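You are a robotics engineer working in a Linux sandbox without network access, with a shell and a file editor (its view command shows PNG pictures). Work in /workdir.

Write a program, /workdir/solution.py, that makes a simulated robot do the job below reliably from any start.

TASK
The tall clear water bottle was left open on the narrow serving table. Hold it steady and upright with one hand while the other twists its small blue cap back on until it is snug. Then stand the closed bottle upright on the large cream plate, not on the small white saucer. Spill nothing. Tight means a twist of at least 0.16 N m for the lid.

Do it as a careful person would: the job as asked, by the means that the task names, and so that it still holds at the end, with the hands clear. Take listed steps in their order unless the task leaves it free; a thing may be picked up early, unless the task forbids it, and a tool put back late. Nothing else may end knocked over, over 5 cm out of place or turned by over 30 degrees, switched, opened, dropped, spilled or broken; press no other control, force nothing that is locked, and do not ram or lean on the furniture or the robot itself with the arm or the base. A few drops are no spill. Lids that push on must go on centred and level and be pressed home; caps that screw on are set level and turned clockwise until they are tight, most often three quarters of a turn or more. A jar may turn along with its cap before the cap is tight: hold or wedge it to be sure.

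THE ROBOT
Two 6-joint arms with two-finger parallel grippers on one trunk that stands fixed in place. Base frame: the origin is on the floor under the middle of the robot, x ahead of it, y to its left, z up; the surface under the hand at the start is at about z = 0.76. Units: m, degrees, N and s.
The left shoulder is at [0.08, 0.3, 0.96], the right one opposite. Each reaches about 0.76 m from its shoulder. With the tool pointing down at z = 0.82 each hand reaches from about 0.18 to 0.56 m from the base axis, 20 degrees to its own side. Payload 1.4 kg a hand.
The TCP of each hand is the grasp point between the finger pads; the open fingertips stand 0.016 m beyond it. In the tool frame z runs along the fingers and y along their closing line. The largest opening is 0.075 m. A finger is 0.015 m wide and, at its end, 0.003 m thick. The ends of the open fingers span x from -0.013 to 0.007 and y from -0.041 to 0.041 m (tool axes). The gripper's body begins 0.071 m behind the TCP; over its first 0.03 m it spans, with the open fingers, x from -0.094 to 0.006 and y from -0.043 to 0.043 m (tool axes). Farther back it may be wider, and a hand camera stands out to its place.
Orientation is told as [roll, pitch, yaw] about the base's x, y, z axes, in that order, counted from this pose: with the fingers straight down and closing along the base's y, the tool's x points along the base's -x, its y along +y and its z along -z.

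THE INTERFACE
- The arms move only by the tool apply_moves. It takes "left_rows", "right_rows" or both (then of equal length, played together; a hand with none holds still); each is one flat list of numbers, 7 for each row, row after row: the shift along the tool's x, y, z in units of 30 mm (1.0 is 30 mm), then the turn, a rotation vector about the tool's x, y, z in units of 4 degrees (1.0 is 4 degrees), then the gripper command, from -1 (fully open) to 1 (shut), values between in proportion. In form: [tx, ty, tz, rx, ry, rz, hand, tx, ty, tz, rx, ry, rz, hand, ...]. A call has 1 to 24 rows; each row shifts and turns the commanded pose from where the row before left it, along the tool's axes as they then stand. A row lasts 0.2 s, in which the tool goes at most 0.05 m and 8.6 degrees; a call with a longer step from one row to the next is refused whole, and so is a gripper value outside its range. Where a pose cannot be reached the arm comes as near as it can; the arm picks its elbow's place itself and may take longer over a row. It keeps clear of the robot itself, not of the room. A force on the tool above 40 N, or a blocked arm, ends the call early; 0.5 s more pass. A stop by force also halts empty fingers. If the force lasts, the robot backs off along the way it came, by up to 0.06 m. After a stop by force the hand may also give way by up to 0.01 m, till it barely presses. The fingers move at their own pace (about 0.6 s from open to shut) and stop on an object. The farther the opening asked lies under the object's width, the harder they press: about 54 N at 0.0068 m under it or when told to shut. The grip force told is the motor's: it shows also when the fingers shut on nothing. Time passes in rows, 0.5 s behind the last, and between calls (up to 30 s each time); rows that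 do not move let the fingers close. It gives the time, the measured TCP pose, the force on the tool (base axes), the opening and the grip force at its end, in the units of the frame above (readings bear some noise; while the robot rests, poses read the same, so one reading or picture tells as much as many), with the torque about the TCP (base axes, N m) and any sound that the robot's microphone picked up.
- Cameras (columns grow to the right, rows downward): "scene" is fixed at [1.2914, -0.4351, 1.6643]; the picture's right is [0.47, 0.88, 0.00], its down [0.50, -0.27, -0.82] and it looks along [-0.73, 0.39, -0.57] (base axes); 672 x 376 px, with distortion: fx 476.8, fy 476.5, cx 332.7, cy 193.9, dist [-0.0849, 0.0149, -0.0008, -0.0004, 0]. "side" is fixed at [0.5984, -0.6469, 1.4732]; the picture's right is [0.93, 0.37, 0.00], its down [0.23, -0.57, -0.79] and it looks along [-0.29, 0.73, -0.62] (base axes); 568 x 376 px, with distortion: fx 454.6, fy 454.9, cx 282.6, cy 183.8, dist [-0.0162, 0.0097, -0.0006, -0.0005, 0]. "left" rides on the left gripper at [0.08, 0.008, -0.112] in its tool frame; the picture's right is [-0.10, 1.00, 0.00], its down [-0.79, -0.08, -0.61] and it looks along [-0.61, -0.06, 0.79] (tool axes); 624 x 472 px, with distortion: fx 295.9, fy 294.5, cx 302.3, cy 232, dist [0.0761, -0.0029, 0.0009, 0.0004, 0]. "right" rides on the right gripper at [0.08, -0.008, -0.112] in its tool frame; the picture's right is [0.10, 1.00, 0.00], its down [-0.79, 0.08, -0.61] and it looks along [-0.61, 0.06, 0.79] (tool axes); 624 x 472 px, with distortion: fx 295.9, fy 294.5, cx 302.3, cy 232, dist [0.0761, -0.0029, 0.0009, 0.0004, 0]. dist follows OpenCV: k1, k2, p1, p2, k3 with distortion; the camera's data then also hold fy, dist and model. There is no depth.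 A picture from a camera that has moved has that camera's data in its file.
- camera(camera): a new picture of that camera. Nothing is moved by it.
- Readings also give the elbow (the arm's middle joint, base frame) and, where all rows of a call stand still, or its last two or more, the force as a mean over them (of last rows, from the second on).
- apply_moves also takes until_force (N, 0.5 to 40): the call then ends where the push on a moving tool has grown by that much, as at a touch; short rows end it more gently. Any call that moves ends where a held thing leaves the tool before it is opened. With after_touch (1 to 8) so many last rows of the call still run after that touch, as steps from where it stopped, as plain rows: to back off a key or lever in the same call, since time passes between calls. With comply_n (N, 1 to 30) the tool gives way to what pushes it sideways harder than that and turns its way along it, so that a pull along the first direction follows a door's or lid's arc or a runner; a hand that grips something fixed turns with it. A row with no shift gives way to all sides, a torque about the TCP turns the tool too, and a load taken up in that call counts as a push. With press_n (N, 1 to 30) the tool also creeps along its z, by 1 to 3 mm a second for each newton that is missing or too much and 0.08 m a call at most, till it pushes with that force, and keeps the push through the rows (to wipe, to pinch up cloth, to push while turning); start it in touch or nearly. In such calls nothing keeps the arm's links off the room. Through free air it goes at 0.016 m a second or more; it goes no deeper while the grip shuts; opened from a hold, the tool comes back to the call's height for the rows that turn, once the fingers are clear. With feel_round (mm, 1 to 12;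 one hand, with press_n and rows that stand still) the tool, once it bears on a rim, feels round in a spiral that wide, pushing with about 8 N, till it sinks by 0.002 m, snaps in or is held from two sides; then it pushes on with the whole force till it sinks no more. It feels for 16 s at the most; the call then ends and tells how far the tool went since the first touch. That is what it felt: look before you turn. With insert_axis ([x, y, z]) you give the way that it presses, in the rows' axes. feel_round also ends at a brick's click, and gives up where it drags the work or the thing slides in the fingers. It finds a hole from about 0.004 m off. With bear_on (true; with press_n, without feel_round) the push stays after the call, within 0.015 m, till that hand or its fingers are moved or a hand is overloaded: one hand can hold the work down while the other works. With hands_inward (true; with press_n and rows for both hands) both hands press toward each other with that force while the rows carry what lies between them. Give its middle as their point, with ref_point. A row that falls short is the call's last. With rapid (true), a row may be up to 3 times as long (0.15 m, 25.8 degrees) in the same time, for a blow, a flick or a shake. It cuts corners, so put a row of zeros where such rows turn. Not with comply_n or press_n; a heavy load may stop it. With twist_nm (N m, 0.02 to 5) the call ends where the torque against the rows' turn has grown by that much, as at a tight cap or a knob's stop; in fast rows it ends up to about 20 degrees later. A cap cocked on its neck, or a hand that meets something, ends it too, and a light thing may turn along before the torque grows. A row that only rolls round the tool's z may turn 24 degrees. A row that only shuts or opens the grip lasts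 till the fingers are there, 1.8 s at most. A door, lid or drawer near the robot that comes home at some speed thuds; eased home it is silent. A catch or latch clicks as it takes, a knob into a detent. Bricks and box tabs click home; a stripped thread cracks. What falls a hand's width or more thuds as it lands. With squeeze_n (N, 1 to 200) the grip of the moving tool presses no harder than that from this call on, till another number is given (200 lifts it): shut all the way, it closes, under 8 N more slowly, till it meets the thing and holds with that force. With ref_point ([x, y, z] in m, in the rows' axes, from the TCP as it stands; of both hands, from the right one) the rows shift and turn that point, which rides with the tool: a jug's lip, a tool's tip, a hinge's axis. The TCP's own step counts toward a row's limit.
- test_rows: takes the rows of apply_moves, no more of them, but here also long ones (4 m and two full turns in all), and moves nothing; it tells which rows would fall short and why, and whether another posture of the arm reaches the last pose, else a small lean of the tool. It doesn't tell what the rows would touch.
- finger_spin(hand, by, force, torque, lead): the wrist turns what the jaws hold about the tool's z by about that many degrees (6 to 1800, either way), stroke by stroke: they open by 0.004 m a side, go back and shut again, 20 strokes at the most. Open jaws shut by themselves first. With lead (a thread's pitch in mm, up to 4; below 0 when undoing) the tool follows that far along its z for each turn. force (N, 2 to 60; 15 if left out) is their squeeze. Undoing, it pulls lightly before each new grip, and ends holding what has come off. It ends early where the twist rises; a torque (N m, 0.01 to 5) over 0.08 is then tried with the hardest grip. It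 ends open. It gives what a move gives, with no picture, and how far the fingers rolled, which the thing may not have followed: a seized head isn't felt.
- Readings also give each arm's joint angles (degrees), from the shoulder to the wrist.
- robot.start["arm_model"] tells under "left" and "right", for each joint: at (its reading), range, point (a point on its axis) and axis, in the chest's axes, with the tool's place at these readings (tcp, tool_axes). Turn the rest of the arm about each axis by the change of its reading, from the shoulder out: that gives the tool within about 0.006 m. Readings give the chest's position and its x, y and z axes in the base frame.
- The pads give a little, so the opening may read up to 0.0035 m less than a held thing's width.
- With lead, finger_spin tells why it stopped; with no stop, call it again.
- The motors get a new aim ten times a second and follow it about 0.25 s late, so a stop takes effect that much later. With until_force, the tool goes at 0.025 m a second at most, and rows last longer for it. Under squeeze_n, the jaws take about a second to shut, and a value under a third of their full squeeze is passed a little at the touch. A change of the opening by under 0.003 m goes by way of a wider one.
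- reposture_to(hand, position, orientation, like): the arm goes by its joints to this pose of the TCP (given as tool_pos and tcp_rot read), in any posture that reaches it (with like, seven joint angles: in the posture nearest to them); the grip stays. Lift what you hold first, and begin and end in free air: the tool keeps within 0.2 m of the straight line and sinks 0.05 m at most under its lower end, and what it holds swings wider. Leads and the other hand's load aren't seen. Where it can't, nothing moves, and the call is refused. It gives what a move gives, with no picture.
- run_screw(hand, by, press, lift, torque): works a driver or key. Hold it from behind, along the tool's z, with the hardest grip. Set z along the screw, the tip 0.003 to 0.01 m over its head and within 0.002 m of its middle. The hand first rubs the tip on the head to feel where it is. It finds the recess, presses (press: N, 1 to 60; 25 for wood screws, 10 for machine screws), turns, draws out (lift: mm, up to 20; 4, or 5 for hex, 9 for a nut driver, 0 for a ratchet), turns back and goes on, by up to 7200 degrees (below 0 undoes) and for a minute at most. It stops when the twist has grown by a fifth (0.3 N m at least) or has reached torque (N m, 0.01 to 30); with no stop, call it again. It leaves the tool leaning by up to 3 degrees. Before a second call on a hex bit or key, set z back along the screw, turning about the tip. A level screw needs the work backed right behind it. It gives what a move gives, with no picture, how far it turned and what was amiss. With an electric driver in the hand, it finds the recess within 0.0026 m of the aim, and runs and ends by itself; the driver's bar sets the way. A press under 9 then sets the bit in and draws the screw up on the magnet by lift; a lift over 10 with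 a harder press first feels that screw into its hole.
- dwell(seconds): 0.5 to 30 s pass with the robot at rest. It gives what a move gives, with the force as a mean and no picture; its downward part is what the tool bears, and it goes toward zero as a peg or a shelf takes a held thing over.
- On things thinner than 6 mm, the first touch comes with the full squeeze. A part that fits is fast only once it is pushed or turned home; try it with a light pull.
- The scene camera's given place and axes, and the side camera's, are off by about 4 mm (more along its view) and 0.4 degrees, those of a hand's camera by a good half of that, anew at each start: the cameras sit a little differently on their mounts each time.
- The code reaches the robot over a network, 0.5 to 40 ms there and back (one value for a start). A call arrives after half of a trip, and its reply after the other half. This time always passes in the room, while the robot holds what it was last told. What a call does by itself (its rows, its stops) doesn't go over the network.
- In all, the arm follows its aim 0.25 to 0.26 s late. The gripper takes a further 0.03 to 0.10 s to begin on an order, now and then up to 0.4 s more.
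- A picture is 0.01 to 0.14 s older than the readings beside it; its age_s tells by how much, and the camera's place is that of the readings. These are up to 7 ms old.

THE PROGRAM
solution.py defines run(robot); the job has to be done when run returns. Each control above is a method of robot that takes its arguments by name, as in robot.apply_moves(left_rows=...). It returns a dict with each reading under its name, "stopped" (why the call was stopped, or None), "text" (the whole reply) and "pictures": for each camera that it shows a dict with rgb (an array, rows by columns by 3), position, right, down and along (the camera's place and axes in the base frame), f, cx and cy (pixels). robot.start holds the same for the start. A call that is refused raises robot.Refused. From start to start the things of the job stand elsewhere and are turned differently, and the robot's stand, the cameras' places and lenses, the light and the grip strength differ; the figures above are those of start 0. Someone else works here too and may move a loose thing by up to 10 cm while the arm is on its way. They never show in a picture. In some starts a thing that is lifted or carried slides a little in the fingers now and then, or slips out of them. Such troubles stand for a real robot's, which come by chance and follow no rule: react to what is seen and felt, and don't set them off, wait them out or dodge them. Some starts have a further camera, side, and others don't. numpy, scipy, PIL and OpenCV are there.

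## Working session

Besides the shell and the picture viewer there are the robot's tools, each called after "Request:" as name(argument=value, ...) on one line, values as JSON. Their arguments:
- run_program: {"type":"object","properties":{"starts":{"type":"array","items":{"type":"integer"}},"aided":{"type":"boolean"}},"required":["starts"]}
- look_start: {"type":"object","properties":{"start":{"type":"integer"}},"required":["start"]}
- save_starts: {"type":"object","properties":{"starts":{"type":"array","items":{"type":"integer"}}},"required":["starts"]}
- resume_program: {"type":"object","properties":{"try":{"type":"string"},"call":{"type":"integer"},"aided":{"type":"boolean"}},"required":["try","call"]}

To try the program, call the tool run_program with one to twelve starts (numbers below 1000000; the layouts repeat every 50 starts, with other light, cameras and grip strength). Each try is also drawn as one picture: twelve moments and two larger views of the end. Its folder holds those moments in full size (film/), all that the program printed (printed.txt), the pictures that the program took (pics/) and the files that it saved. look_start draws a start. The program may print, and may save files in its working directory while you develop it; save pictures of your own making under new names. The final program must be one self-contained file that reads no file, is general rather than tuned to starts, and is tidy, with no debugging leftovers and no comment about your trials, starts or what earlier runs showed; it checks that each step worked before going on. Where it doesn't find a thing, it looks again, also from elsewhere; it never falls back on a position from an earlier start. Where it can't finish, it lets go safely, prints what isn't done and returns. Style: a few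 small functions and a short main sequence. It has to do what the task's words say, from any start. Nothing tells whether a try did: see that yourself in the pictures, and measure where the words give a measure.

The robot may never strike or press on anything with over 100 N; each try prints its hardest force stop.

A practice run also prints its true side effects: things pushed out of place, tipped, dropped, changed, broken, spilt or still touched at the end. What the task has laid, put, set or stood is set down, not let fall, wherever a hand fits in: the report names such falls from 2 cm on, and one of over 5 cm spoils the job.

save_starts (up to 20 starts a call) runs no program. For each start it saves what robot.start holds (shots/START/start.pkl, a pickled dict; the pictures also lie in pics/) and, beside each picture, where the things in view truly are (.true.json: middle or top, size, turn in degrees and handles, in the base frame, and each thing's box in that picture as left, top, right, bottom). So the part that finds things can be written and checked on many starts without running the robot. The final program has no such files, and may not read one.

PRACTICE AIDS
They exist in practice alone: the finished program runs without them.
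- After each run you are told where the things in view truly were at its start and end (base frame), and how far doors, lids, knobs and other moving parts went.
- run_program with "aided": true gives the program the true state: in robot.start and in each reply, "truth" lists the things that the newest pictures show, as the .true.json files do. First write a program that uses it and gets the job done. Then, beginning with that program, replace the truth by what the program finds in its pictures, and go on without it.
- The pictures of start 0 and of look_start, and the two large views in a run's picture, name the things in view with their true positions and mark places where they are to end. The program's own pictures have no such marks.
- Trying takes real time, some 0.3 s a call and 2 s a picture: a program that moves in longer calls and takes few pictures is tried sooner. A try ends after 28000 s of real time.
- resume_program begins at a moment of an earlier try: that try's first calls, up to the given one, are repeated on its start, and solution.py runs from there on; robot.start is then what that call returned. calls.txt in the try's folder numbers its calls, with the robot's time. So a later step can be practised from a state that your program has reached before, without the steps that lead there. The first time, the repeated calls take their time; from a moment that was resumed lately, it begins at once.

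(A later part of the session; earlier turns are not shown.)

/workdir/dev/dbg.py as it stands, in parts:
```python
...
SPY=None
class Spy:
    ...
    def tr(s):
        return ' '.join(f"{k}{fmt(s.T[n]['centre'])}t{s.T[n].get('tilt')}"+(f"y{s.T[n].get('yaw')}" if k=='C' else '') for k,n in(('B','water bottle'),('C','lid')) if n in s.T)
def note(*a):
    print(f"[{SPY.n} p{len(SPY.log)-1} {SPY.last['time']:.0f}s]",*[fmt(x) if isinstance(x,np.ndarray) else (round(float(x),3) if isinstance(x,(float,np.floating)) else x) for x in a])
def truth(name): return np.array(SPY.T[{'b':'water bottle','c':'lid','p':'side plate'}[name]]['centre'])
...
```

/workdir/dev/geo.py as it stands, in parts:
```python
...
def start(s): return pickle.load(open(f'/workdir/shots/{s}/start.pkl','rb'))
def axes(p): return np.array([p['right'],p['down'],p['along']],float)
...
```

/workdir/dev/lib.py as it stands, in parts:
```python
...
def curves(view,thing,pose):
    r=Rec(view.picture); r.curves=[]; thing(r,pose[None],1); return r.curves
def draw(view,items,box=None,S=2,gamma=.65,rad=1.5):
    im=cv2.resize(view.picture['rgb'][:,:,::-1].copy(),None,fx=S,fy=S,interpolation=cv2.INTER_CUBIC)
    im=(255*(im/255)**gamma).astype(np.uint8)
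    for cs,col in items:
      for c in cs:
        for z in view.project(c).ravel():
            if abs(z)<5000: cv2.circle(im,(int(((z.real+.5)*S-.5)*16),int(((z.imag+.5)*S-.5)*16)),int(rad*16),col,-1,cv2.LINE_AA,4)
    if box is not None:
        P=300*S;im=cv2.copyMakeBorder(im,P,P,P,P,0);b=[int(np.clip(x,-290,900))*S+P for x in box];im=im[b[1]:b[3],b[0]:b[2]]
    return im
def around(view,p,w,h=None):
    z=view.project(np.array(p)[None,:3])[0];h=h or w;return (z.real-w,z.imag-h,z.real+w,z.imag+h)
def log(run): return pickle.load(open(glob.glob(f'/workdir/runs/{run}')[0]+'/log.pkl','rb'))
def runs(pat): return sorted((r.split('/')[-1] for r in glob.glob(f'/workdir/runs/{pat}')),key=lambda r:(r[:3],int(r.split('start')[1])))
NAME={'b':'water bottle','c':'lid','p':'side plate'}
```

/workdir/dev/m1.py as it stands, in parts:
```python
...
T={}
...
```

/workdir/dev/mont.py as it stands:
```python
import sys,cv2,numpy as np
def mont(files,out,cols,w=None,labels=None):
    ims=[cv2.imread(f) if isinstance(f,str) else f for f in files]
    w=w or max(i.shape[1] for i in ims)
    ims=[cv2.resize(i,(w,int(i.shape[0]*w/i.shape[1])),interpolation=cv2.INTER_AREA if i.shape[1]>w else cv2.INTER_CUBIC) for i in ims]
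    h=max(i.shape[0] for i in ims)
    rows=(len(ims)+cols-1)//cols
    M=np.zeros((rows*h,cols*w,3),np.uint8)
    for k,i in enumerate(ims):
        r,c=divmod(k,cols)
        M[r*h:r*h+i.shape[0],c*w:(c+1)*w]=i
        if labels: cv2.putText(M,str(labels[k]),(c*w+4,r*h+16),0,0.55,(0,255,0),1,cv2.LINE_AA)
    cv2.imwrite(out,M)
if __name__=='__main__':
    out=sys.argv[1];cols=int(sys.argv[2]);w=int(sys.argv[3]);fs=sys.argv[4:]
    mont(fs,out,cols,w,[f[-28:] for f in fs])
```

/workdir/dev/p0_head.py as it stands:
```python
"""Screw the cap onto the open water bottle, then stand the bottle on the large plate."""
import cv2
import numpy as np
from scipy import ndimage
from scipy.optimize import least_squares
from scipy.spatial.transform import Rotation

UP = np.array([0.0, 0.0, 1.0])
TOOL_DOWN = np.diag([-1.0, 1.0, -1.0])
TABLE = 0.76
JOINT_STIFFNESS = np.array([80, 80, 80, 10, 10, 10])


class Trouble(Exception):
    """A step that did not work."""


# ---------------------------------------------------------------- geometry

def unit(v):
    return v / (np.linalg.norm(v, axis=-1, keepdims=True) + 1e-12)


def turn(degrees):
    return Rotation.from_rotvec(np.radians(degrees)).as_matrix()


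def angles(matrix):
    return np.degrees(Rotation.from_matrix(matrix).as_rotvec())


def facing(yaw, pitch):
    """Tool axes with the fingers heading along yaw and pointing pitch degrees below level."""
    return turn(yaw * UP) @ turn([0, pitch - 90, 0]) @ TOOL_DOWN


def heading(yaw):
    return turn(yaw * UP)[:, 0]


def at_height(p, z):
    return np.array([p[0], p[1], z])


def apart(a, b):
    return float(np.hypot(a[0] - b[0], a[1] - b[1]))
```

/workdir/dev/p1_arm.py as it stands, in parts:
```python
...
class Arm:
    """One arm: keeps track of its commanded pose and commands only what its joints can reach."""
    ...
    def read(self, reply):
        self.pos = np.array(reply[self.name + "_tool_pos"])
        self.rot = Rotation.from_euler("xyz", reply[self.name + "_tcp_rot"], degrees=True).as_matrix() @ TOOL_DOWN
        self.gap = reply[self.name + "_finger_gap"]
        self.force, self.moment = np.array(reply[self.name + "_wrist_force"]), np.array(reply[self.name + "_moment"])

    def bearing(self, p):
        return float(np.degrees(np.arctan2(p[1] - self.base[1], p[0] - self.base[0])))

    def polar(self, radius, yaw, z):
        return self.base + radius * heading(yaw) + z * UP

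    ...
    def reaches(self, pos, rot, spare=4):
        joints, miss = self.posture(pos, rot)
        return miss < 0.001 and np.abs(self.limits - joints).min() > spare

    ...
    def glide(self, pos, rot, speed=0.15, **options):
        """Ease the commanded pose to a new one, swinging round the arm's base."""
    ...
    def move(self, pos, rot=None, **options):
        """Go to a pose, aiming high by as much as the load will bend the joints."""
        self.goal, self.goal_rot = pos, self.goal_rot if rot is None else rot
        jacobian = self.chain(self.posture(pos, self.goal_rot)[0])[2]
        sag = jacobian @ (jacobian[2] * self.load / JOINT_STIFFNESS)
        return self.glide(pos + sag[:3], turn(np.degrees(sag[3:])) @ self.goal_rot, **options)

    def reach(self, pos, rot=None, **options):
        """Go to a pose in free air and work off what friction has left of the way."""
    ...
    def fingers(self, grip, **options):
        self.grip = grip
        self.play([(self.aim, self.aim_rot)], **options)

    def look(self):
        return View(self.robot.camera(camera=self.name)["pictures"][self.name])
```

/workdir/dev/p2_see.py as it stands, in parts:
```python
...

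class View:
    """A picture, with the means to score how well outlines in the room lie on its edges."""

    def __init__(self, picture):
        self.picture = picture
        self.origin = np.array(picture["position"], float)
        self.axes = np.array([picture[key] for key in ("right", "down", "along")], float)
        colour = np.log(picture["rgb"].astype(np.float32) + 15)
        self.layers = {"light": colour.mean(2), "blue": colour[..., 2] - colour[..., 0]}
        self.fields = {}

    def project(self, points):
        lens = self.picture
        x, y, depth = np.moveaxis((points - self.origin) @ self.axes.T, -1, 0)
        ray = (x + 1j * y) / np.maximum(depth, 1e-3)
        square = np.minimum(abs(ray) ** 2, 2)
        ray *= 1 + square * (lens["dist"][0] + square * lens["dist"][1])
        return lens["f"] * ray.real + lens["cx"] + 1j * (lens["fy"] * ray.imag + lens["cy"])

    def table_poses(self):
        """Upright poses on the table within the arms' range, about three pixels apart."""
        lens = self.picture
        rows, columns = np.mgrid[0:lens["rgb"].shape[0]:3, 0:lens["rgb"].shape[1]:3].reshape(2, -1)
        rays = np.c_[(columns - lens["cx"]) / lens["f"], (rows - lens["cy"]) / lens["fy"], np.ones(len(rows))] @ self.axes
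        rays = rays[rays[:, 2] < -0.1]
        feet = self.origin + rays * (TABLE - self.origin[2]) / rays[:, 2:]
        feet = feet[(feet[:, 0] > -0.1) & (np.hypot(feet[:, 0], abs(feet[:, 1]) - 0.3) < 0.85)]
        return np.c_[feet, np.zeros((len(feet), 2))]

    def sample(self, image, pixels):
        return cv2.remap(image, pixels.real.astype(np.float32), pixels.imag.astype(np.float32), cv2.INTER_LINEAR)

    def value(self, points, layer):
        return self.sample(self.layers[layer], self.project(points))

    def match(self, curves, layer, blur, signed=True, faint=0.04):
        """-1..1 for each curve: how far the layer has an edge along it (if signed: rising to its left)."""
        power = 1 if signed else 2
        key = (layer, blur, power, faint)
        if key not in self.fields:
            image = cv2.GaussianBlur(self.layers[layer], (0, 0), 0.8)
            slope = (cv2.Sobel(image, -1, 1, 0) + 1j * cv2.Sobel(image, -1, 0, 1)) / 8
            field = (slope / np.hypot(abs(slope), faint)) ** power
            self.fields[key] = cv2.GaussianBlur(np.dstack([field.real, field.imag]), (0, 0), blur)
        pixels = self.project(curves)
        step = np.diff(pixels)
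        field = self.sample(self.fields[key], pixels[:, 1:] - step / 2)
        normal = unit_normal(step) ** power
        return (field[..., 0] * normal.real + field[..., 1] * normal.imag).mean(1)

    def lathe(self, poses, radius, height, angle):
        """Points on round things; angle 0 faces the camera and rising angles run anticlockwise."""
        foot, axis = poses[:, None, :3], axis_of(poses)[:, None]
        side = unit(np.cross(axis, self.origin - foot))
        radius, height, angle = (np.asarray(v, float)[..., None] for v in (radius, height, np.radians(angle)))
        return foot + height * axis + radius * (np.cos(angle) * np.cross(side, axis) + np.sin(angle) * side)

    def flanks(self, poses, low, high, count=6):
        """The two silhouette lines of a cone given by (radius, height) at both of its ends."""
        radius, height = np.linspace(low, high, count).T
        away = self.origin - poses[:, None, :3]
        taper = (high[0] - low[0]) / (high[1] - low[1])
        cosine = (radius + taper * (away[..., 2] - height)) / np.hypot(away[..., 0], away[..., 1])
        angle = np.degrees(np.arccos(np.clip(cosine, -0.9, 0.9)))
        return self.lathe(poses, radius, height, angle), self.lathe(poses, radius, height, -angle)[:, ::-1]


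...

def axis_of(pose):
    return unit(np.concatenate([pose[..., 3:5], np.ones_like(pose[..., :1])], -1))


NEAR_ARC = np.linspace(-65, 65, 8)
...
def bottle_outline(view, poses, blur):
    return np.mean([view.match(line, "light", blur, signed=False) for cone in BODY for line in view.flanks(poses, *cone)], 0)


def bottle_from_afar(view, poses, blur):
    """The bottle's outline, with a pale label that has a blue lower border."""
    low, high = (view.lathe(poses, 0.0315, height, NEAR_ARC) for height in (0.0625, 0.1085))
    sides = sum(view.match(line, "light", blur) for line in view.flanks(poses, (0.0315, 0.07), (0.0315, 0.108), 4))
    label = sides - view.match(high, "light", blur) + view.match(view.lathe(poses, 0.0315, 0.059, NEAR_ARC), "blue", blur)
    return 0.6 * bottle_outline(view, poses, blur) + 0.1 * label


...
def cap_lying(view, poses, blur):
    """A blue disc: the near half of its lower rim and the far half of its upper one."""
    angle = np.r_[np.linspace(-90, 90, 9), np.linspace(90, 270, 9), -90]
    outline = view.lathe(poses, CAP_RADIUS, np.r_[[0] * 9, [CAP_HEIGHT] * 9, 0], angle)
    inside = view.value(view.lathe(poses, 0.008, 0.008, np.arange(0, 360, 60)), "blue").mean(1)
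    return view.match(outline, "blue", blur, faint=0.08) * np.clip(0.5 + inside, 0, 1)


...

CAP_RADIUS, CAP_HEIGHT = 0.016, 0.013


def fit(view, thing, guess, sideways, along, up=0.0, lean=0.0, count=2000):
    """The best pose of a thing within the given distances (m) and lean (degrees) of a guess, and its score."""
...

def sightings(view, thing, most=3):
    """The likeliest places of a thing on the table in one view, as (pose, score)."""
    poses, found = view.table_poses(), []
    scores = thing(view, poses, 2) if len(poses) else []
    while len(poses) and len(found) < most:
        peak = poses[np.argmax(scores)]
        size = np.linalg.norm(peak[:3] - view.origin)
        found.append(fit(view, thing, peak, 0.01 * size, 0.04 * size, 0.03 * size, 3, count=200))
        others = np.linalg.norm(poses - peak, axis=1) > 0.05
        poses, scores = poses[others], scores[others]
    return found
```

View /workdir/dev/o.png

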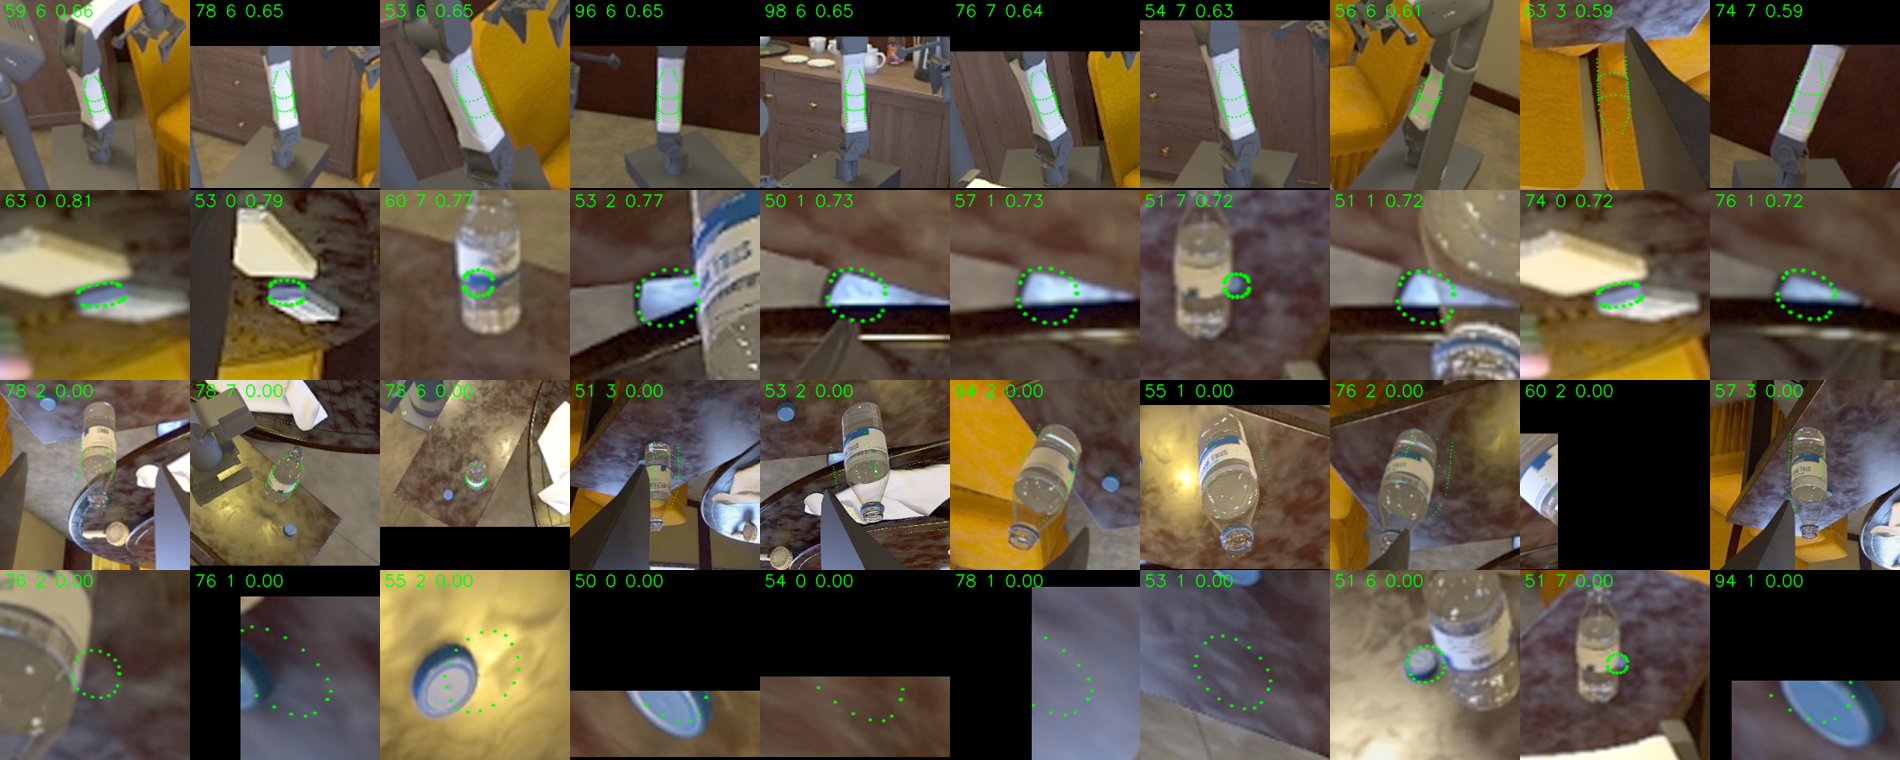

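```bash
cd /workdir/dev; cat > t5.py <<'E'
from lib import *
ims=[];lab=[]
for tag in ('cap5','cap2','capgrip','caplift','near','over'):
  for run in ('005_start5','008_start0','008_start24','008_start28','008_start33'):
    im=np.zeros((260,260,3),np.uint8)
    for t,c,r in log(run):
        if t in(tag,{'cap5':'cap8','cap2':'cap3'}.get(tag)) and c=='right':
            v=View(r['pictures'][c]); im=draw(v,[],(180,20,420,260),S=2,gamma=.8)
    ims.append(im);lab.append(run[9:]+tag)
mont(ims[:10]+ims[15:],'o.png',5,330,lab[:10]+lab[15:])
E
python t5.py
```

```text
(no output)
```

View /workdir/dev/o.png

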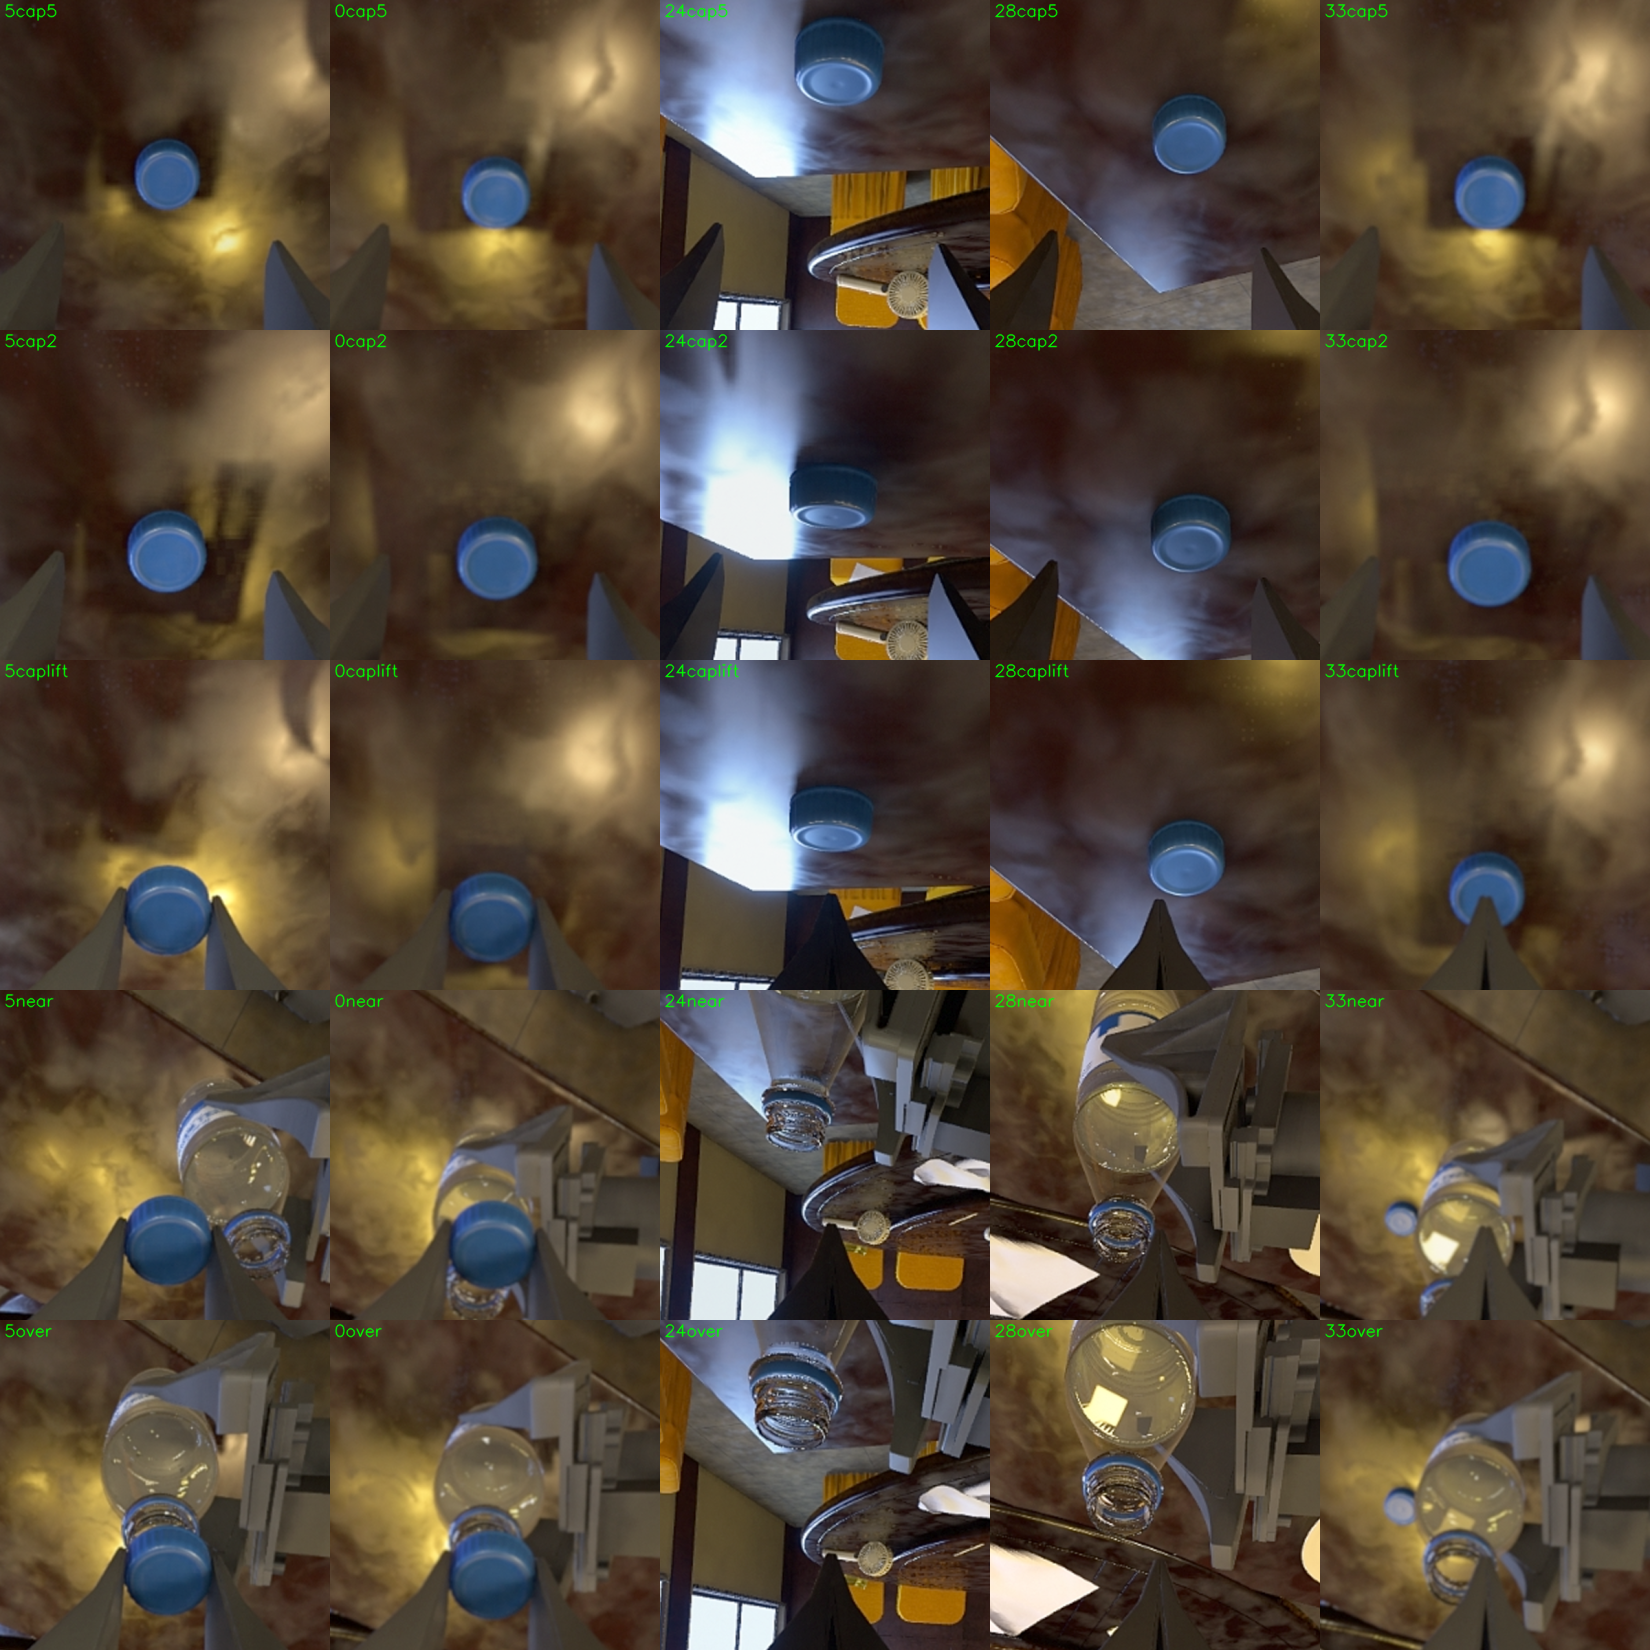

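```bash
cd /workdir/dev; python - <<'E'
s=open('p2_see.py').read()
s=s.replace('''    def __init__(self, picture):
        self.picture = picture
''','''    def __init__(self, picture, doubt=0.025):
        self.picture, self.doubt = picture, doubt
''')
s=s.replace('''    return 0.6 * bottle_outline(view, poses, blur) + 0.1 * label
''','''    below, pale, above = (view.value(view.lathe(poses, radius, height, NEAR_ARC[2:6]), "light").mean(1)
                          for radius, height in ((0.03, 0.035), (0.0315, 0.092), (0.022, 0.16)))
    return (0.6 * bottle_outline(view, poses, blur) + 0.1 * label) * np.clip(0.7 + 2 * (pale - np.minimum(below, above)), 0.7, 1)
''')
s=s.replace('''* np.clip(0.5 + inside, 0, 1)''','''* np.clip(0.7 + inside, 0, 1)''')
s=s.replace('''        found.append(fit(view, thing, peak, 0.01 * size, 0.04 * size, 0.03 * size, 3, count=200))
''','''        pose, score = fit(view, thing, peak, 0.01 * size, 0.03 * size, 0.4 * view.doubt, 100 * view.doubt, count=200)
        found.append((pose[:3], score))
''').replace("as (pose, score)","as (foot, score)")
s+='''
def locate(views, thing, floor, near=None):
    """The place on the table that the views agree on best for a thing, or None. Scores up to floor are clutter."""
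    seen = [(foot, (score - floor) ** 2, view) for view in views for foot, score in sightings(view, thing)
            if score > floor and (near is None or apart(foot, near) < 0.17)]
    groups = [[max(close, key=lambda sight: sight[1]) for view in views
               if (close := [sight for sight in seen if sight[2] is view and apart(sight[0], foot) < 0.06])]
              for foot, _, _ in seen]
    best = max(groups, key=lambda group: sum(vote for _, vote, _ in group), default=[])
    if sum(vote for _, vote, _ in best) < 0.03:
        return None
    weights = [vote / view.doubt ** 2 for _, vote, view in best]
    return at_height(np.average([foot for foot, _, _ in best], 0, weights), TABLE)


def fixed_views(robot):
    return [View(robot.camera(camera=name)["pictures"][name], doubt=0.012)
            for name in ("scene", "side") if name in robot.start["pictures"]]

'''
open('p2_see.py','w').write(s)
E
cat > t3.py <<'E'
from lib import *
from multiprocessing import Pool
import functools
TH={'b':(bottle_from_afar,.48),'c':(cap_lying,.62),'p':(plate_lying,.6)}
def job(run):
    global sightings
    s=int(run.split('start')[1]);T=geo.truth(s%50);out=run[9:]
    V=[View(r['pictures'][c],.025 if c in('left','right') else .012) for t,c,r in log(run)[:8]]
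    if not hasattr(sightings,'cache_info'): sightings=functools.lru_cache(200)(sightings)
    for k in sys.argv[1]:
        g=at_height(T[NAME[k]]['centre'],TABLE)
        o=[(i,apart(p,g)<.08,sc) for i,v in enumerate(V) for p,sc in sightings(v,TH[k][0])]
        out+=f' |{k} '+','.join(str(int(x*100)) for x in sorted([max([x[2] for x in o if x[0]==i and x[1]]+[0]) for i in range(8)])[::-1][:4])+' f'+','.join(str(int(x*100)) for x in sorted([max([x[2] for x in o if x[0]==i and not x[1]]+[0]) for i in range(8)])[::-1][:2])
        for VV in (V,V[:7],V[:6]):
            p=locate(VV,*TH[k]);out+=' '+('--' if p is None else f'{apart(p,g)*1000:2.0f}')
    return out
if __name__=='__main__':
    t=time.time();cv2.setNumThreads(1)
    print('\n'.join(Pool(2).map(job,runs('009*')+runs('010*'))));print(time.time()-t)
E
OMP_NUM_THREADS=1 OPENBLAS_NUM_THREADS=1 python t3.py bcp
```

```text
Still running in the background as job /tmp/bash_jobs.1000/edda690fb1f5 (pid 2839).
```

```bash
top -bn1 | head -12; cat /tmp/bash_jobs.1000/edda690fb1f5/std*
```

```text
top - 18:44:12 up  1:16,  0 users,  load average: 3.69, 2.92, 1.70
Tasks: 77 total, 3 running, 74 sleep, 0 d-sleep, 0 stopped, 0 zombie
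%Cpu(s): 65.1 us,  4.7 sy,  0.0 ni,  0.0 id,  0.0 wa,  0.0 hi,  0.0 si, 30.2 st 
MiB Mem :   3987.3 total,   2402.8 free,   1643.8 used,    129.5 buff/cache     
MiB Swap:      0.0 total,      0.0 free,      0.0 used.   2343.5 avail Mem 

  PID USER      PR  NI    VIRT    RES    SHR S  %CPU  %MEM     TIME+ COMMAND
 2853 agent     20   0 1431676   1.0g  11492 R  89.5  26.4   2:00.93 python3.13
 2858 agent     20   0  739884 327000  14804 R  37.7   8.0   0:13.70 python3.13
  441 root      20   0   24484  16728   3484 S   4.7   0.4   1:47.50 python3.13
 2873 agent     20   0    8484   5604   3348 R   4.7   0.1   0:00.01 top
    1 root      10 -10   67508  12976   9876 S   0.0   0.3   0:24.53 process_a+
```

```bash
kill -- -$(cat /tmp/bash_jobs.1000/edda690fb1f5/pid); cd /workdir/dev; sed -i 's/^    return out$/    sightings.cache_clear();return out/' t3.py; OMP_NUM_THREADS=1 OPENBLAS_NUM_THREADS=1 timeout 500 python t3.py bcp
```

```text
(no output)
```

```bash
cd /workdir/dev; ps aux | grep python | head; cat > t6.py <<'E'
from lib import *
import cProfile,pstats,resource
V=[View(r['pictures'][c],.025 if c in('left','right') else .012) for t,c,r in log('009_start50')[:8]]
pr=cProfile.Profile();pr.enable()
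for th in ((bottle_from_afar,.48),(cap_lying,.62),(plate_lying,.6)):
    t=time.time();print(locate(V,*th),time.time()-t,resource.getrusage(0).ru_maxrss/1e3,flush=True)
pr.disable();pstats.Stats(pr).sort_stats('tottime').print_stats(8)
E
OMP_NUM_THREADS=1 OPENBLAS_NUM_THREADS=1 timeout 100 python t6.py | cut -c1-150
```

```text
agent     2922  0.0  0.0    664   304 ?        R    18:52   0:00 grep python
[ 0.45570445 -0.03635319  0.76      ] 12.350827932357788 345.196
[ 0.49516477 -0.21973428  0.76      ] 3.2615714073181152 436.556
[0.461461   0.27858985 0.76      ] 3.4407992362976074 533.748
         1023768 function calls (1023749 primitive calls) in 19.057 seconds

   Ordered by: internal time
   List reduced from 186 to 8 due to restriction <8>

   ncalls  tottime  percall  cumtime  percall filename:lineno(function)
     3584    3.993    0.001    4.257    0.001 p2_see:17(project)
     3808    3.856    0.001    6.470    0.002 p2_see:56(lathe)
     2688    3.680    0.001   10.305    0.004 p2_see:41(match)
      320    1.005    0.003    1.005    0.003 {GaussianBlur}
     3584    0.781    0.000    0.781    0.000 {remap}
    13199    0.514    0.000    0.514    0.000 {method 'reduce' of 'numpy.ufunc' objects}
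```

```bash
cd /workdir/dev; python - <<'E'
s=open('p2_see.py').read()
a=s.index('class View:');b=s.index('def axis_of')
s=s[:a]+'''class View:
    """A picture, with the means to score how well the outlines of round things lie on its edges."""

    def __init__(self, picture, doubt=0.025):
        self.lens, self.doubt = picture, doubt
        self.origin = np.array(picture["position"], float)
        self.axes = np.array([picture[key] for key in ("right", "down", "along")], float)
        colour = np.log(picture["rgb"].astype(np.float32) + 15)
        self.layers = {"light": colour.mean(2), "blue": colour[..., 2] - colour[..., 0]}

    def table_poses(self):
        """Upright poses on the table within the arms' range, about three pixels apart."""
        lens = self.lens
        rows, columns = np.mgrid[0:lens["rgb"].shape[0]:3, 0:lens["rgb"].shape[1]:3].reshape(2, -1)
        rays = np.c_[(columns - lens["cx"]) / lens["f"], (rows - lens["cy"]) / lens["fy"], np.ones(len(rows))] @ self.axes
        rays = rays[rays[:, 2] < -0.1]
        feet = self.origin + rays * (TABLE - self.origin[2]) / rays[:, 2:]
        feet = feet[(feet[:, 0] > -0.1) & (np.hypot(feet[:, 0], abs(feet[:, 1]) - 0.3) < 0.85)][:30000]
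        return np.c_[feet, np.zeros((len(feet), 2))]

    def lathe(self, poses, radius, height, angle):
        """Pixels of points on round things; angle 0 faces the camera and rising angles run anticlockwise."""
        foot, axis = poses[:, :3] - self.origin, axis_of(poses)
        side = unit(np.cross(foot, axis))
        frame = np.float32(np.stack([foot, axis, np.cross(side, axis), side]) @ self.axes.T).transpose(0, 2, 1)[..., None]
        radius, height, angle = np.float32(radius), np.float32(height), np.float32(np.radians(angle))
        x, y, depth = frame[0] + height * frame[1] + radius * np.cos(angle) * frame[2] + radius * np.sin(angle) * frame[3]
        x, y, lens = x / np.maximum(depth, 1e-3), y / np.maximum(depth, 1e-3), self.lens
        square = np.minimum(x * x + y * y, 2)
        bend = 1 + square * (float(lens["dist"][0]) + square * float(lens["dist"][1]))
        return x * bend * float(lens["f"]) + float(lens["cx"]) + 1j * (y * bend * float(lens["fy"]) + float(lens["cy"]))

    def flanks(self, poses, low, high, count=6):
        """Pixels of the two silhouette lines of a cone, given by (radius, height) at its ends."""
        radius, height = np.linspace(low, high, count).T
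        away = self.origin - poses[:, None, :3]
        taper = (high[0] - low[0]) / (high[1] - low[1])
        cosine = (radius + taper * (away[..., 2] - height)) / np.hypot(away[..., 0], away[..., 1])
        angle = np.degrees(np.arccos(np.clip(cosine, -0.9, 0.9)))
        return self.lathe(poses, radius, height, angle), self.lathe(poses, radius, height, -angle)[:, ::-1]

    def mean(self, pixels, layer):
        return sample(self.layers[layer], pixels).mean(1)

    @lru_cache(16)
    def edges(self, layer, blur, power, faint):
        image = cv2.GaussianBlur(self.layers[layer], (0, 0), 0.8)
        slope = (cv2.Sobel(image, -1, 1, 0) + 1j * cv2.Sobel(image, -1, 0, 1)) / 8
        field = (slope / np.hypot(abs(slope), faint)) ** power
        return cv2.GaussianBlur(np.dstack([field.real, field.imag]), (0, 0), blur)

    def match(self, curves, layer, blur, signed=True, faint=0.04):
        """-1..1 for each curve: how far the layer has an edge along it (if signed: rising to its left)."""
        power, step = 1 if signed else 2, np.diff(curves)
        field = sample(self.edges(layer, blur, power, faint), curves[:, 1:] - step / 2)
        normal = (-1j * step / (abs(step) + 1e-9)) ** power
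        return (field[..., 0] * normal.real + field[..., 1] * normal.imag).mean(1)


def sample(image, pixels):
    return cv2.remap(image, np.float32(pixels.real), np.float32(pixels.imag), cv2.INTER_LINEAR)


'''+s[b:]
s=s.replace('view.value(view.lathe(poses, radius, height, NEAR_ARC[2:6]), "light").mean(1)','view.mean(view.lathe(poses, radius, height, NEAR_ARC[2:6]), "light")')
s=s.replace('view.value(view.lathe(poses, 0.008, 0.008, np.arange(0, 360, 60)), "blue").mean(1)','view.mean(view.lathe(poses, 0.008, 0.008, np.arange(0, 360, 60)), "blue")')
open('p2_see.py','w').write(s)
s=open('p0_head.py').read()
s=s.replace("import cv2\n","from functools import lru_cache\n\nimport cv2\n").replace("from scipy import ndimage\n","")
open('p0_head.py','w').write(s)
s=open('lib.py').read()
s=s.replace("view.picture","view.lens").replace("view.project(c).ravel()","c.ravel()").replace("z=view.project(np.array(p)[None,:3])[0]","z=view.lathe(np.r_[p[:3],0,0][None],0,0,[0])[0,0]")
s="import os\nos.environ['OMP_NUM_THREADS']=os.environ['OPENBLAS_NUM_THREADS']='1'\n"+s
open('lib.py','w').write(s)
E
timeout 100 python t6.py | cut -c1-150 | head -14; timeout 400 python t3.py bcp
```

```text
[ 0.45570443 -0.0363532   0.76      ] 9.83977746963501 182.356
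[ 0.49520216 -0.21957912  0.76      ] 3.100813865661621 185.036
[0.46146949 0.27858478 0.76      ] 2.4705424308776855 199.032
         943512 function calls (943493 primitive calls) in 15.419 seconds

   Ordered by: internal time
   List reduced from 186 to 8 due to restriction <8>

   ncalls  tottime  percall  cumtime  percall filename:lineno(function)
     3808    3.673    0.001    6.527    0.002 p2_see:26(lathe)
      160    2.928    0.018    4.454    0.028 p2_see:50(edges)
     2688    1.278    0.000    7.098    0.003 p2_see:57(match)
      320    1.002    0.003    1.002    0.003 {GaussianBlur}
     3584    0.965    0.000    0.965    0.000 {remap}
```

```bash
cd /workdir/dev; sed -i 's/sightings=functools.lru_cache(200)(sightings)/import lib;sightings=lib.sightings=functools.lru_cache(200)(sightings)/' t3.py; timeout 500 python t3.py bcp
```

```text
50 |b 90,86,79,65 f54,47  7 11  7 |c 96,96,94,94 f73,69 15 26 26 |p 97,97,97,89 f59,55 14 20 12
51 |b 84,80,53,46 f48,48  7  7  8 |c 96,96,79,78 f76,71  7  7 10 |p 98,97,96,76 f51,51  5  5  8
52 |b 83,79,61,51 f46,45  7  7 10 |c 94,82,71,65 f65,60 12 15 -- |p 97,97,93,89 f48,42  7  7 10
53 |b 72,68,60,0 f55,48 20 38 38 |c 95,94,93,71 f78,76  8 16 47 |p 95,86,61,59 f54,48  5 16 16
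54 |b 88,86,75,61 f56,47 13 26 26 |c 96,96,94,92 f71,66  3  5 37 |p 97,97,96,48 f65,62  5  6  6
55 |b 74,71,59,51 f46,41  9  7  7 |c 97,94,93,83 f61,57  5 10 14 |p 97,97,97,95 f50,50  4  9  6
56 |b 85,73,70,61 f49,46 14 17 10 |c 95,94,90,90 f68,65  6 16 10 |p 98,98,98,81 f64,48 12 18 19
57 |b 89,70,61,0 f51,48 14 18 18 |c 96,96,95,92 f72,67  8 10 23 |p 98,98,97,93 f64,60  4  5  5
58 |b 91,91,73,67 f53,47  8 14 28 |c 96,96,95,87 f68,63  7  7 19 |p 97,94,93,86 f53,52  6 11 15
59 |b 91,91,72,61 f60,48  7  8  9 |c 96,96,94,89 f84,60  6  6 11 |p 98,98,97,95 f52,52  1  5  6
60 |b 90,85,63,61 f51,43 10 10 10 |c 96,95,93,93 f76,70  7 12 19 |p 98,97,96,96 f56,54  3  7 10
61 |b 82,80,71,61 f47,47  8 18 28 |c 95,95,92,82 f58,57  7 13 33 |p 98,98,97,96 f69,63  3  3 20
63 |b 90,77,65,0 f51,49  5 16 34 |c 95,95,95,94 f79,55  6 21 21 |p 97,97,0,0 f67,64  5  6 --
67 |b 87,86,84,75 f49,46  7  8 14 |c 96,96,96,95 f69,64  6  6 12 |p 97,97,97,96 f69,52  9 14 19
74 |b 74,68,67,63 f49,47 11 15 39 |c 93,92,84,81 f84,80 13 43 43 |p 77,55,52,0 f67,63 -- -- --
76 |b 80,75,56,0 f58,45 10 10 27 |c 94,94,0,0 f70,69  9 13 -- |p 98,98,97,76 f66,60  7  8 11
78 |b 61,51,0,0 f56,45 -- -- -- |c 96,93,83,0 f77,76  7  8 980 |p 97,97,96,0 f57,56  5  7 19
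94 |b 75,72,69,64 f47,38 12 15 30 |c 95,94,91,61 f69,60  4  6 17 |p 98,96,95,89 f56,53  4  4 13
96 |b 84,77,67,63 f52,52  6  7  7 |c 94,94,85,77 f65,60  4 17 23 |p 94,77,0,0 f68,49  2 11 --
98 |b 81,74,74,36 f52,51  4  4 15 |c 96,92,85,78 f59,52  1  7  3 |p 98,98,97,70 f62,57  5  5 13
141.4538233280182
```

```bash
cd /workdir/dev; python - <<'E'
s=open('p2_see.py').read()
s=s.replace("def sightings(view","@lru_cache(48)\ndef sightings(view")
s=s.replace('''def locate(views, thing, floor, near=None):
    """The place on the table that the views agree on best for a thing, or None. Scores up to floor are clutter."""
''','''def locate(views, thing, near=None):
    """The place on the table that the views agree on best for a thing, or None."""
    floor = CLUTTER[thing]
''')
s=s.replace("CAP_RADIUS, CAP_HEIGHT = 0.016, 0.013\n","CAP_RADIUS, CAP_HEIGHT = 0.016, 0.013\nCLUTTER = {bottle_from_afar: 0.48, cap_lying: 0.66, plate_lying: 0.6}\n")
open('p2_see.py','w').write(s)
E
cat > p3_job.py <<'E'

# ---------------------------------------------------------------- finding

STATIONS = [("right", 45, 62), ("right", 10, 70), ("right", -25, 72), ("left", -45, 60), ("left", 0, 72),
            ("left", 45, 84), ("left", 90, 84), ("left", 20, 62), ("left", -25, 84),
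            ("right", -45, 62), ("right", -10, 60), ("right", 25, 84)]


def park(arm, yaw=0, pitch=70):
    """Raise the hand above everything and draw it in."""
    if arm.aim[2] < 1.0:
        arm.move(at_height(arm.aim, 1.03), facing(arm.bearing(arm.aim), min(65, pitch_of(arm.aim_rot) + 25)))
    arm.move(arm.polar(0.25, yaw, 1.08), facing(yaw, pitch), speed=0.25)


def pitch_of(rot):
    return float(np.degrees(np.arcsin(np.clip(-rot[2, 2], -1, 1))))


def survey(arms, things):
    """Look over the table with the given arms, from one station after another, until the things are found."""
    views = fixed_views(arms[0].robot)
    stations = [(arm, yaw, pitch) for name, yaw, pitch in STATIONS for arm in arms if arm.name == name]
    for count, (arm, yaw, pitch) in enumerate(stations, 1):
        park(arm, yaw, pitch)
        views.append(arm.look())
        if count >= 2 * len(arms) + 1:
            places = [locate(views, thing) for thing in things]
            if all(place is not None for place in places):
                for arm in arms:
                    park(arm, -20 if arm.name == "right" else 0)
                return places
    raise Trouble("not everything was found on the table")


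# ---------------------------------------------------------------- the bottle

GRIP_HEIGHT, GRIP_PITCH, STAND_OFF, BOTTLE_WEIGHT = 0.093, 17, 0.11, 5.5


def side_yaw(arm, foot, back):
    """The heading for holding a bottle at this place with room to come from so far back, or None."""
    grip = at_height(foot, TABLE + GRIP_HEIGHT)
    for offset in (0, 15, -15, 30, -30, 45, -45, 60, -60):
        yaw = arm.bearing(foot) + offset
        way, rot = heading(yaw), facing(yaw, GRIP_PITCH)
        if apart(grip - (back + 0.12) * way, arm.base) > 0.19 and all(
                arm.reaches(p, rot) for p in (grip + 0.05 * UP + 0.015 * way, grip - back * way, grip - back * way + 0.04 * UP)):
            return yaw
    return None


def side_grip(pose, yaw, back):
    """The tool pose that is square to the bottle and so far short of holding it."""
    tilt = Rotation.align_vectors(axis_of(pose), UP)[0].as_matrix()
    return pose[:3] + tilt @ (GRIP_HEIGHT * UP - back * heading(yaw)), tilt @ facing(yaw, GRIP_PITCH)


def take_bottle(arm, foot):
    """Close in on the bottle from the side, steering by the hand's camera, and grip it. False if it is not there."""
    yaw = side_yaw(arm, foot, STAND_OFF)
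    pose, away = np.r_[foot, 0, 0], -STAND_OFF * heading(yaw)
    arm.fingers(-1)
    arm.move(at_height(foot + 1.3 * away, 1.02), facing(yaw, 55))
    seen = locate([arm.look()] + fixed_views(arm.robot), bottle_from_afar, near=foot)
    note('hover',seen,truth('b')) #D
    if seen is not None and apart(seen, foot) > 0.045:
        return False
    arm.reach(at_height(foot + 1.15 * away, TABLE + GRIP_HEIGHT + 0.035), facing(yaw, GRIP_PITCH + 5))
    pose, score = fit(arm.look(), bottle_close, pose, 0.05, 0.05, 0.045, 7, count=5000)
    note('first',score,pose[:3],np.degrees(pose[3:]).round(1)) #D
    for back in (0.085, 0.055, 0.055, 0.055):
        if score < 0.5:
            break
        arm.reach(*side_grip(pose, yaw, back), speed=0.08)
        before = pose
        pose, score = fit(arm.look(), bottle_close, pose, 0.015, 0.02, 0.015, 4)
        note('close',score,pose[:3],np.degrees(pose[3:]).round(1)) #D
        if back < 0.06 and score >= 0.5 and abs((pose - before)[:3] @ heading(yaw + 90)) < 0.002:
            for back in (0.03, 0.0):
                arm.reach(*side_grip(pose, yaw, back), speed=0.05)
            note('before',SPY.tr()) #D
            arm.fingers(1, squeeze_n=40)
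            arm.yaw, arm.floor = yaw, arm.goal[2] - TABLE
            note('grip',arm.gap,arm.pos,SPY.tr()) #D
            if holds_bottle(arm):
                return True
            break
    let_go(arm, yaw)
    return False


def holds_bottle(arm):
    return 0.054 < arm.gap < 0.068


def let_go(arm, yaw):
    """Open the hand and draw it back from the bottle."""
    arm.fingers(-1)
    arm.move(arm.goal - 0.075 * heading(yaw) + 0.005 * UP, speed=0.06)


def carry(arm, spot, lift=0.03):
    """Lift the held bottle a little and bring it over a spot."""
    yaw = side_yaw(arm, spot, 0.06)
    if not arm.load:
        arm.load = BOTTLE_WEIGHT
        arm.move(arm.goal, speed=0.05)
    arm.move(at_height(arm.goal, TABLE + arm.floor + lift), speed=0.05)
    note('lifted',arm.pos-arm.goal,SPY.tr()) #D
    arm.move(at_height(spot, arm.goal[2]), turn((yaw - arm.yaw) * UP) @ arm.goal_rot, speed=0.08)
    note('carried',arm.pos-arm.goal,SPY.tr()) #D
    arm.yaw = yaw
    if not holds_bottle(arm):
        raise Trouble("the bottle slipped out of the hand")


def set_down(arm, level=TABLE):
    """Lower the held bottle until the surface bears it."""
    arm.move(at_height(arm.goal, level + arm.floor - 0.003), speed=0.03)
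    arm.load = 0.0
    arm.move(arm.goal, speed=0.03)
    note('down',arm.goal,arm.pos-arm.goal,angles(arm.rot@arm.goal_rot.T).round(1),SPY.tr()) #D


def table_spots(bottle, cap, plate, reach_round_plate):
    """Places that must be on the table, since they lie between things that stand on it."""
    shares = np.linspace(0, 1, 16)
    ends = [plate + reach_round_plate * heading(yaw) for yaw in range(0, 360, 45)]
    spots = [(1 - a) * (bottle + b * (cap - bottle)) + a * end for a in shares for b in shares[:12:2] for end in ends]
    return [spot for spot in np.unique(np.round(spots, 2), axis=0) if apart(spot, plate) > 0.16]


def best_spot(spots, cost, allowed):
    spot = next((spot for spot in sorted(spots, key=cost) if allowed(spot)), None)
    if spot is None:
        raise Trouble("no free place for the bottle is within reach")
    return spot


def easy_for(arm, spot):
    return 0.37 < apart(spot, arm.base) < 0.66


def hold_bottle(left, right):
    """Get the bottle into the left hand; the right hand first passes it along if it stands out of reach."""
    for _ in range(5):
        bottle, cap, plate = survey([right, left], [bottle_from_afar, cap_lying, plate_lying])
        note('survey',bottle-truth('b'),cap-truth('c'),plate-truth('p')) #D
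        if side_yaw(left, bottle, STAND_OFF) is None:
            spot = best_spot(table_spots(bottle, cap, plate, 0), lambda spot: apart(spot, bottle),
                             lambda spot: easy_for(left, spot - 0.02 * heading(left.bearing(spot)) * [-1, -1, 0])
                             and apart(spot, cap) > 0.09 and side_yaw(right, spot, 0.06) is not None)
            if side_yaw(right, bottle, STAND_OFF) is None:
                raise Trouble("neither hand reaches the bottle")
            if not take_bottle(right, bottle):
                park(right)
                continue
            spot = spot + at_height(right.goal - bottle, 0)
            carry(right, spot)
            set_down(right)
            let_go(right, right.yaw)
            note('passed',SPY.tr()) #D
            park(right, -20)
            bottle = spot
        if side_yaw(left, bottle, STAND_OFF) is not None and take_bottle(left, bottle):
            return bottle, cap, plate
        park(left)
    raise Trouble("the bottle could not be gripped")


# ---------------------------------------------------------------- the cap

PINCH, FINGERTIP = np.array([-0.002, 0, 0.010]), np.array([0.007, 0, 0.016])
NECK_TOP = TABLE + 0.213


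def steepest(arm, points, turns=(0,)):
    """The steepest pitch at which the hand reaches all these points, or None."""
    return next((pitch for pitch in range(90, 41, -4) if all(
        arm.reaches(point, facing(arm.bearing(point) + yaw, pitch), 2) for point in points for yaw in turns)), None)


def pinch(foot, rot, clearance):
    """Where the tool is when its pads are beside a cap and its tips so far above the cap's lower rim."""
    return at_height(foot - rot @ PINCH, foot[2] + clearance - (rot @ FINGERTIP)[2])


def take_cap(arm, foot, most_pitch):
    """Come down on the cap, steering by the hand's camera, and pinch it. False if it is not there."""
    pitch = min(most_pitch, steepest(arm, [foot + 0.015 * UP + 0.015 * heading(arm.bearing(foot)), foot + 0.08 * UP]) or 42)
    rot = facing(arm.bearing(foot), pitch)
    arm.fingers(-1)
    arm.move(pinch(foot, rot, 0.12) - 0.04 * heading(arm.bearing(foot)), facing(arm.bearing(foot), max(pitch, 55)))
    seen = locate([arm.look()], cap_lying, near=foot)
    note('cap hover',pitch,seen,truth('c')) #D
    if seen is None or apart(seen, foot) > 0.06:
        return False
    pose = np.r_[seen, 0, 0]
    for clearance, window in ((0.06, 0.035), (0.025, 0.012), (0.016, 0.006)):
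        arm.reach(pinch(pose[:3], rot, clearance), rot, speed=0.1)
        pose, score = fit(arm.look(), cap_lying, pose, window, window, window)
        note('cap',score,pose[:3]) #D
        if score < 0.7:
            return False
    arm.reach(pinch(pose[:3], rot, 0.004), speed=0.04)
    arm.glide(arm.aim - 0.006 * UP, arm.aim_rot, speed=0.02)
    note('cap low',arm.pos-pinch(pose[:3], rot, 0),SPY.tr()) #D
    arm.fingers(1, squeeze_n=20)
    arm.look();note('cap grip',arm.gap,SPY.tr()) #D
    arm.move(arm.goal + 0.04 * UP, speed=0.06)
    arm.floor = pose[2] - TABLE
    return holds_cap(arm)


def holds_cap(arm):
    return 0.026 < arm.gap < 0.036


def run(robot):
    left, right = Arm(robot, "left"), Arm(robot, "right")
    for arm in (right, left):
        park(arm)
    bottle, cap, plate = hold_bottle(left, right)
    spots = [spot for spot in table_spots(bottle, cap, plate, 0.06) if easy_for(left, spot)]
    work = min(spots, key=lambda spot: max(apart(spot, right.base), 0.34) + 0.1 * apart(spot, left.base))
    work = right.polar(np.clip(apart(work, right.base), 0.34, 0.47), right.bearing(work), TABLE)

    def room(spot):
        return (spot - right.base) @ heading(right.bearing(cap) + 90)
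    aside = work if room(work) > 0.14 else bottle if room(bottle) > 0.14 else max(spots, key=lambda spot: min(room(spot), 0.15) - 0.1 * apart(spot, work))
    note('plan',work,aside) #D
    if aside is not bottle:
        carry(left, aside)
        set_down(left)
    pitch = steepest(right, [work + 0.26 * UP + 0.02 * heading(right.bearing(work))])
    if not take_cap(right, cap, pitch):
        raise Trouble("cap")
    pitch = pitch_of(right.goal_rot)
    yaw = min(right.bearing(cap), right.bearing(work) - 30)
    right.move(right.polar(0.31, right.bearing(cap), 1.02), facing(right.bearing(cap), pitch))
    right.move(right.polar(0.31, yaw, 1.02), facing(yaw, pitch))
    if aside is not work:
        carry(left, work)
        set_down(left)
    yaw = right.bearing(work) - 25
    right.move(right.polar(apart(work, right.base) - 0.08, yaw, 1.02), facing(yaw, pitch))
    right.look();note('wait',left.pos,SPY.tr()) #D
    rot = facing(right.bearing(work), pitch)
    neck = at_height(left.pos, NECK_TOP + right.floor)
    right.reach(pinch(neck, rot, 0.03), rot)
    right.look();note('over',right.pos-right.goal,SPY.tr()) #D
    fixed_views(robot) #D
E
cat > build.sh <<'E'
#!/bin/sh
cd /workdir/dev; cat p0_head.py p1_arm.py p2_see.py p3_job.py $1 dbg.py > ../solution.py; python -c "import ast;ast.parse(open('/workdir/solution.py').read())"
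E
chmod +x build.sh; ./build.sh
```

```text
(no output)
```

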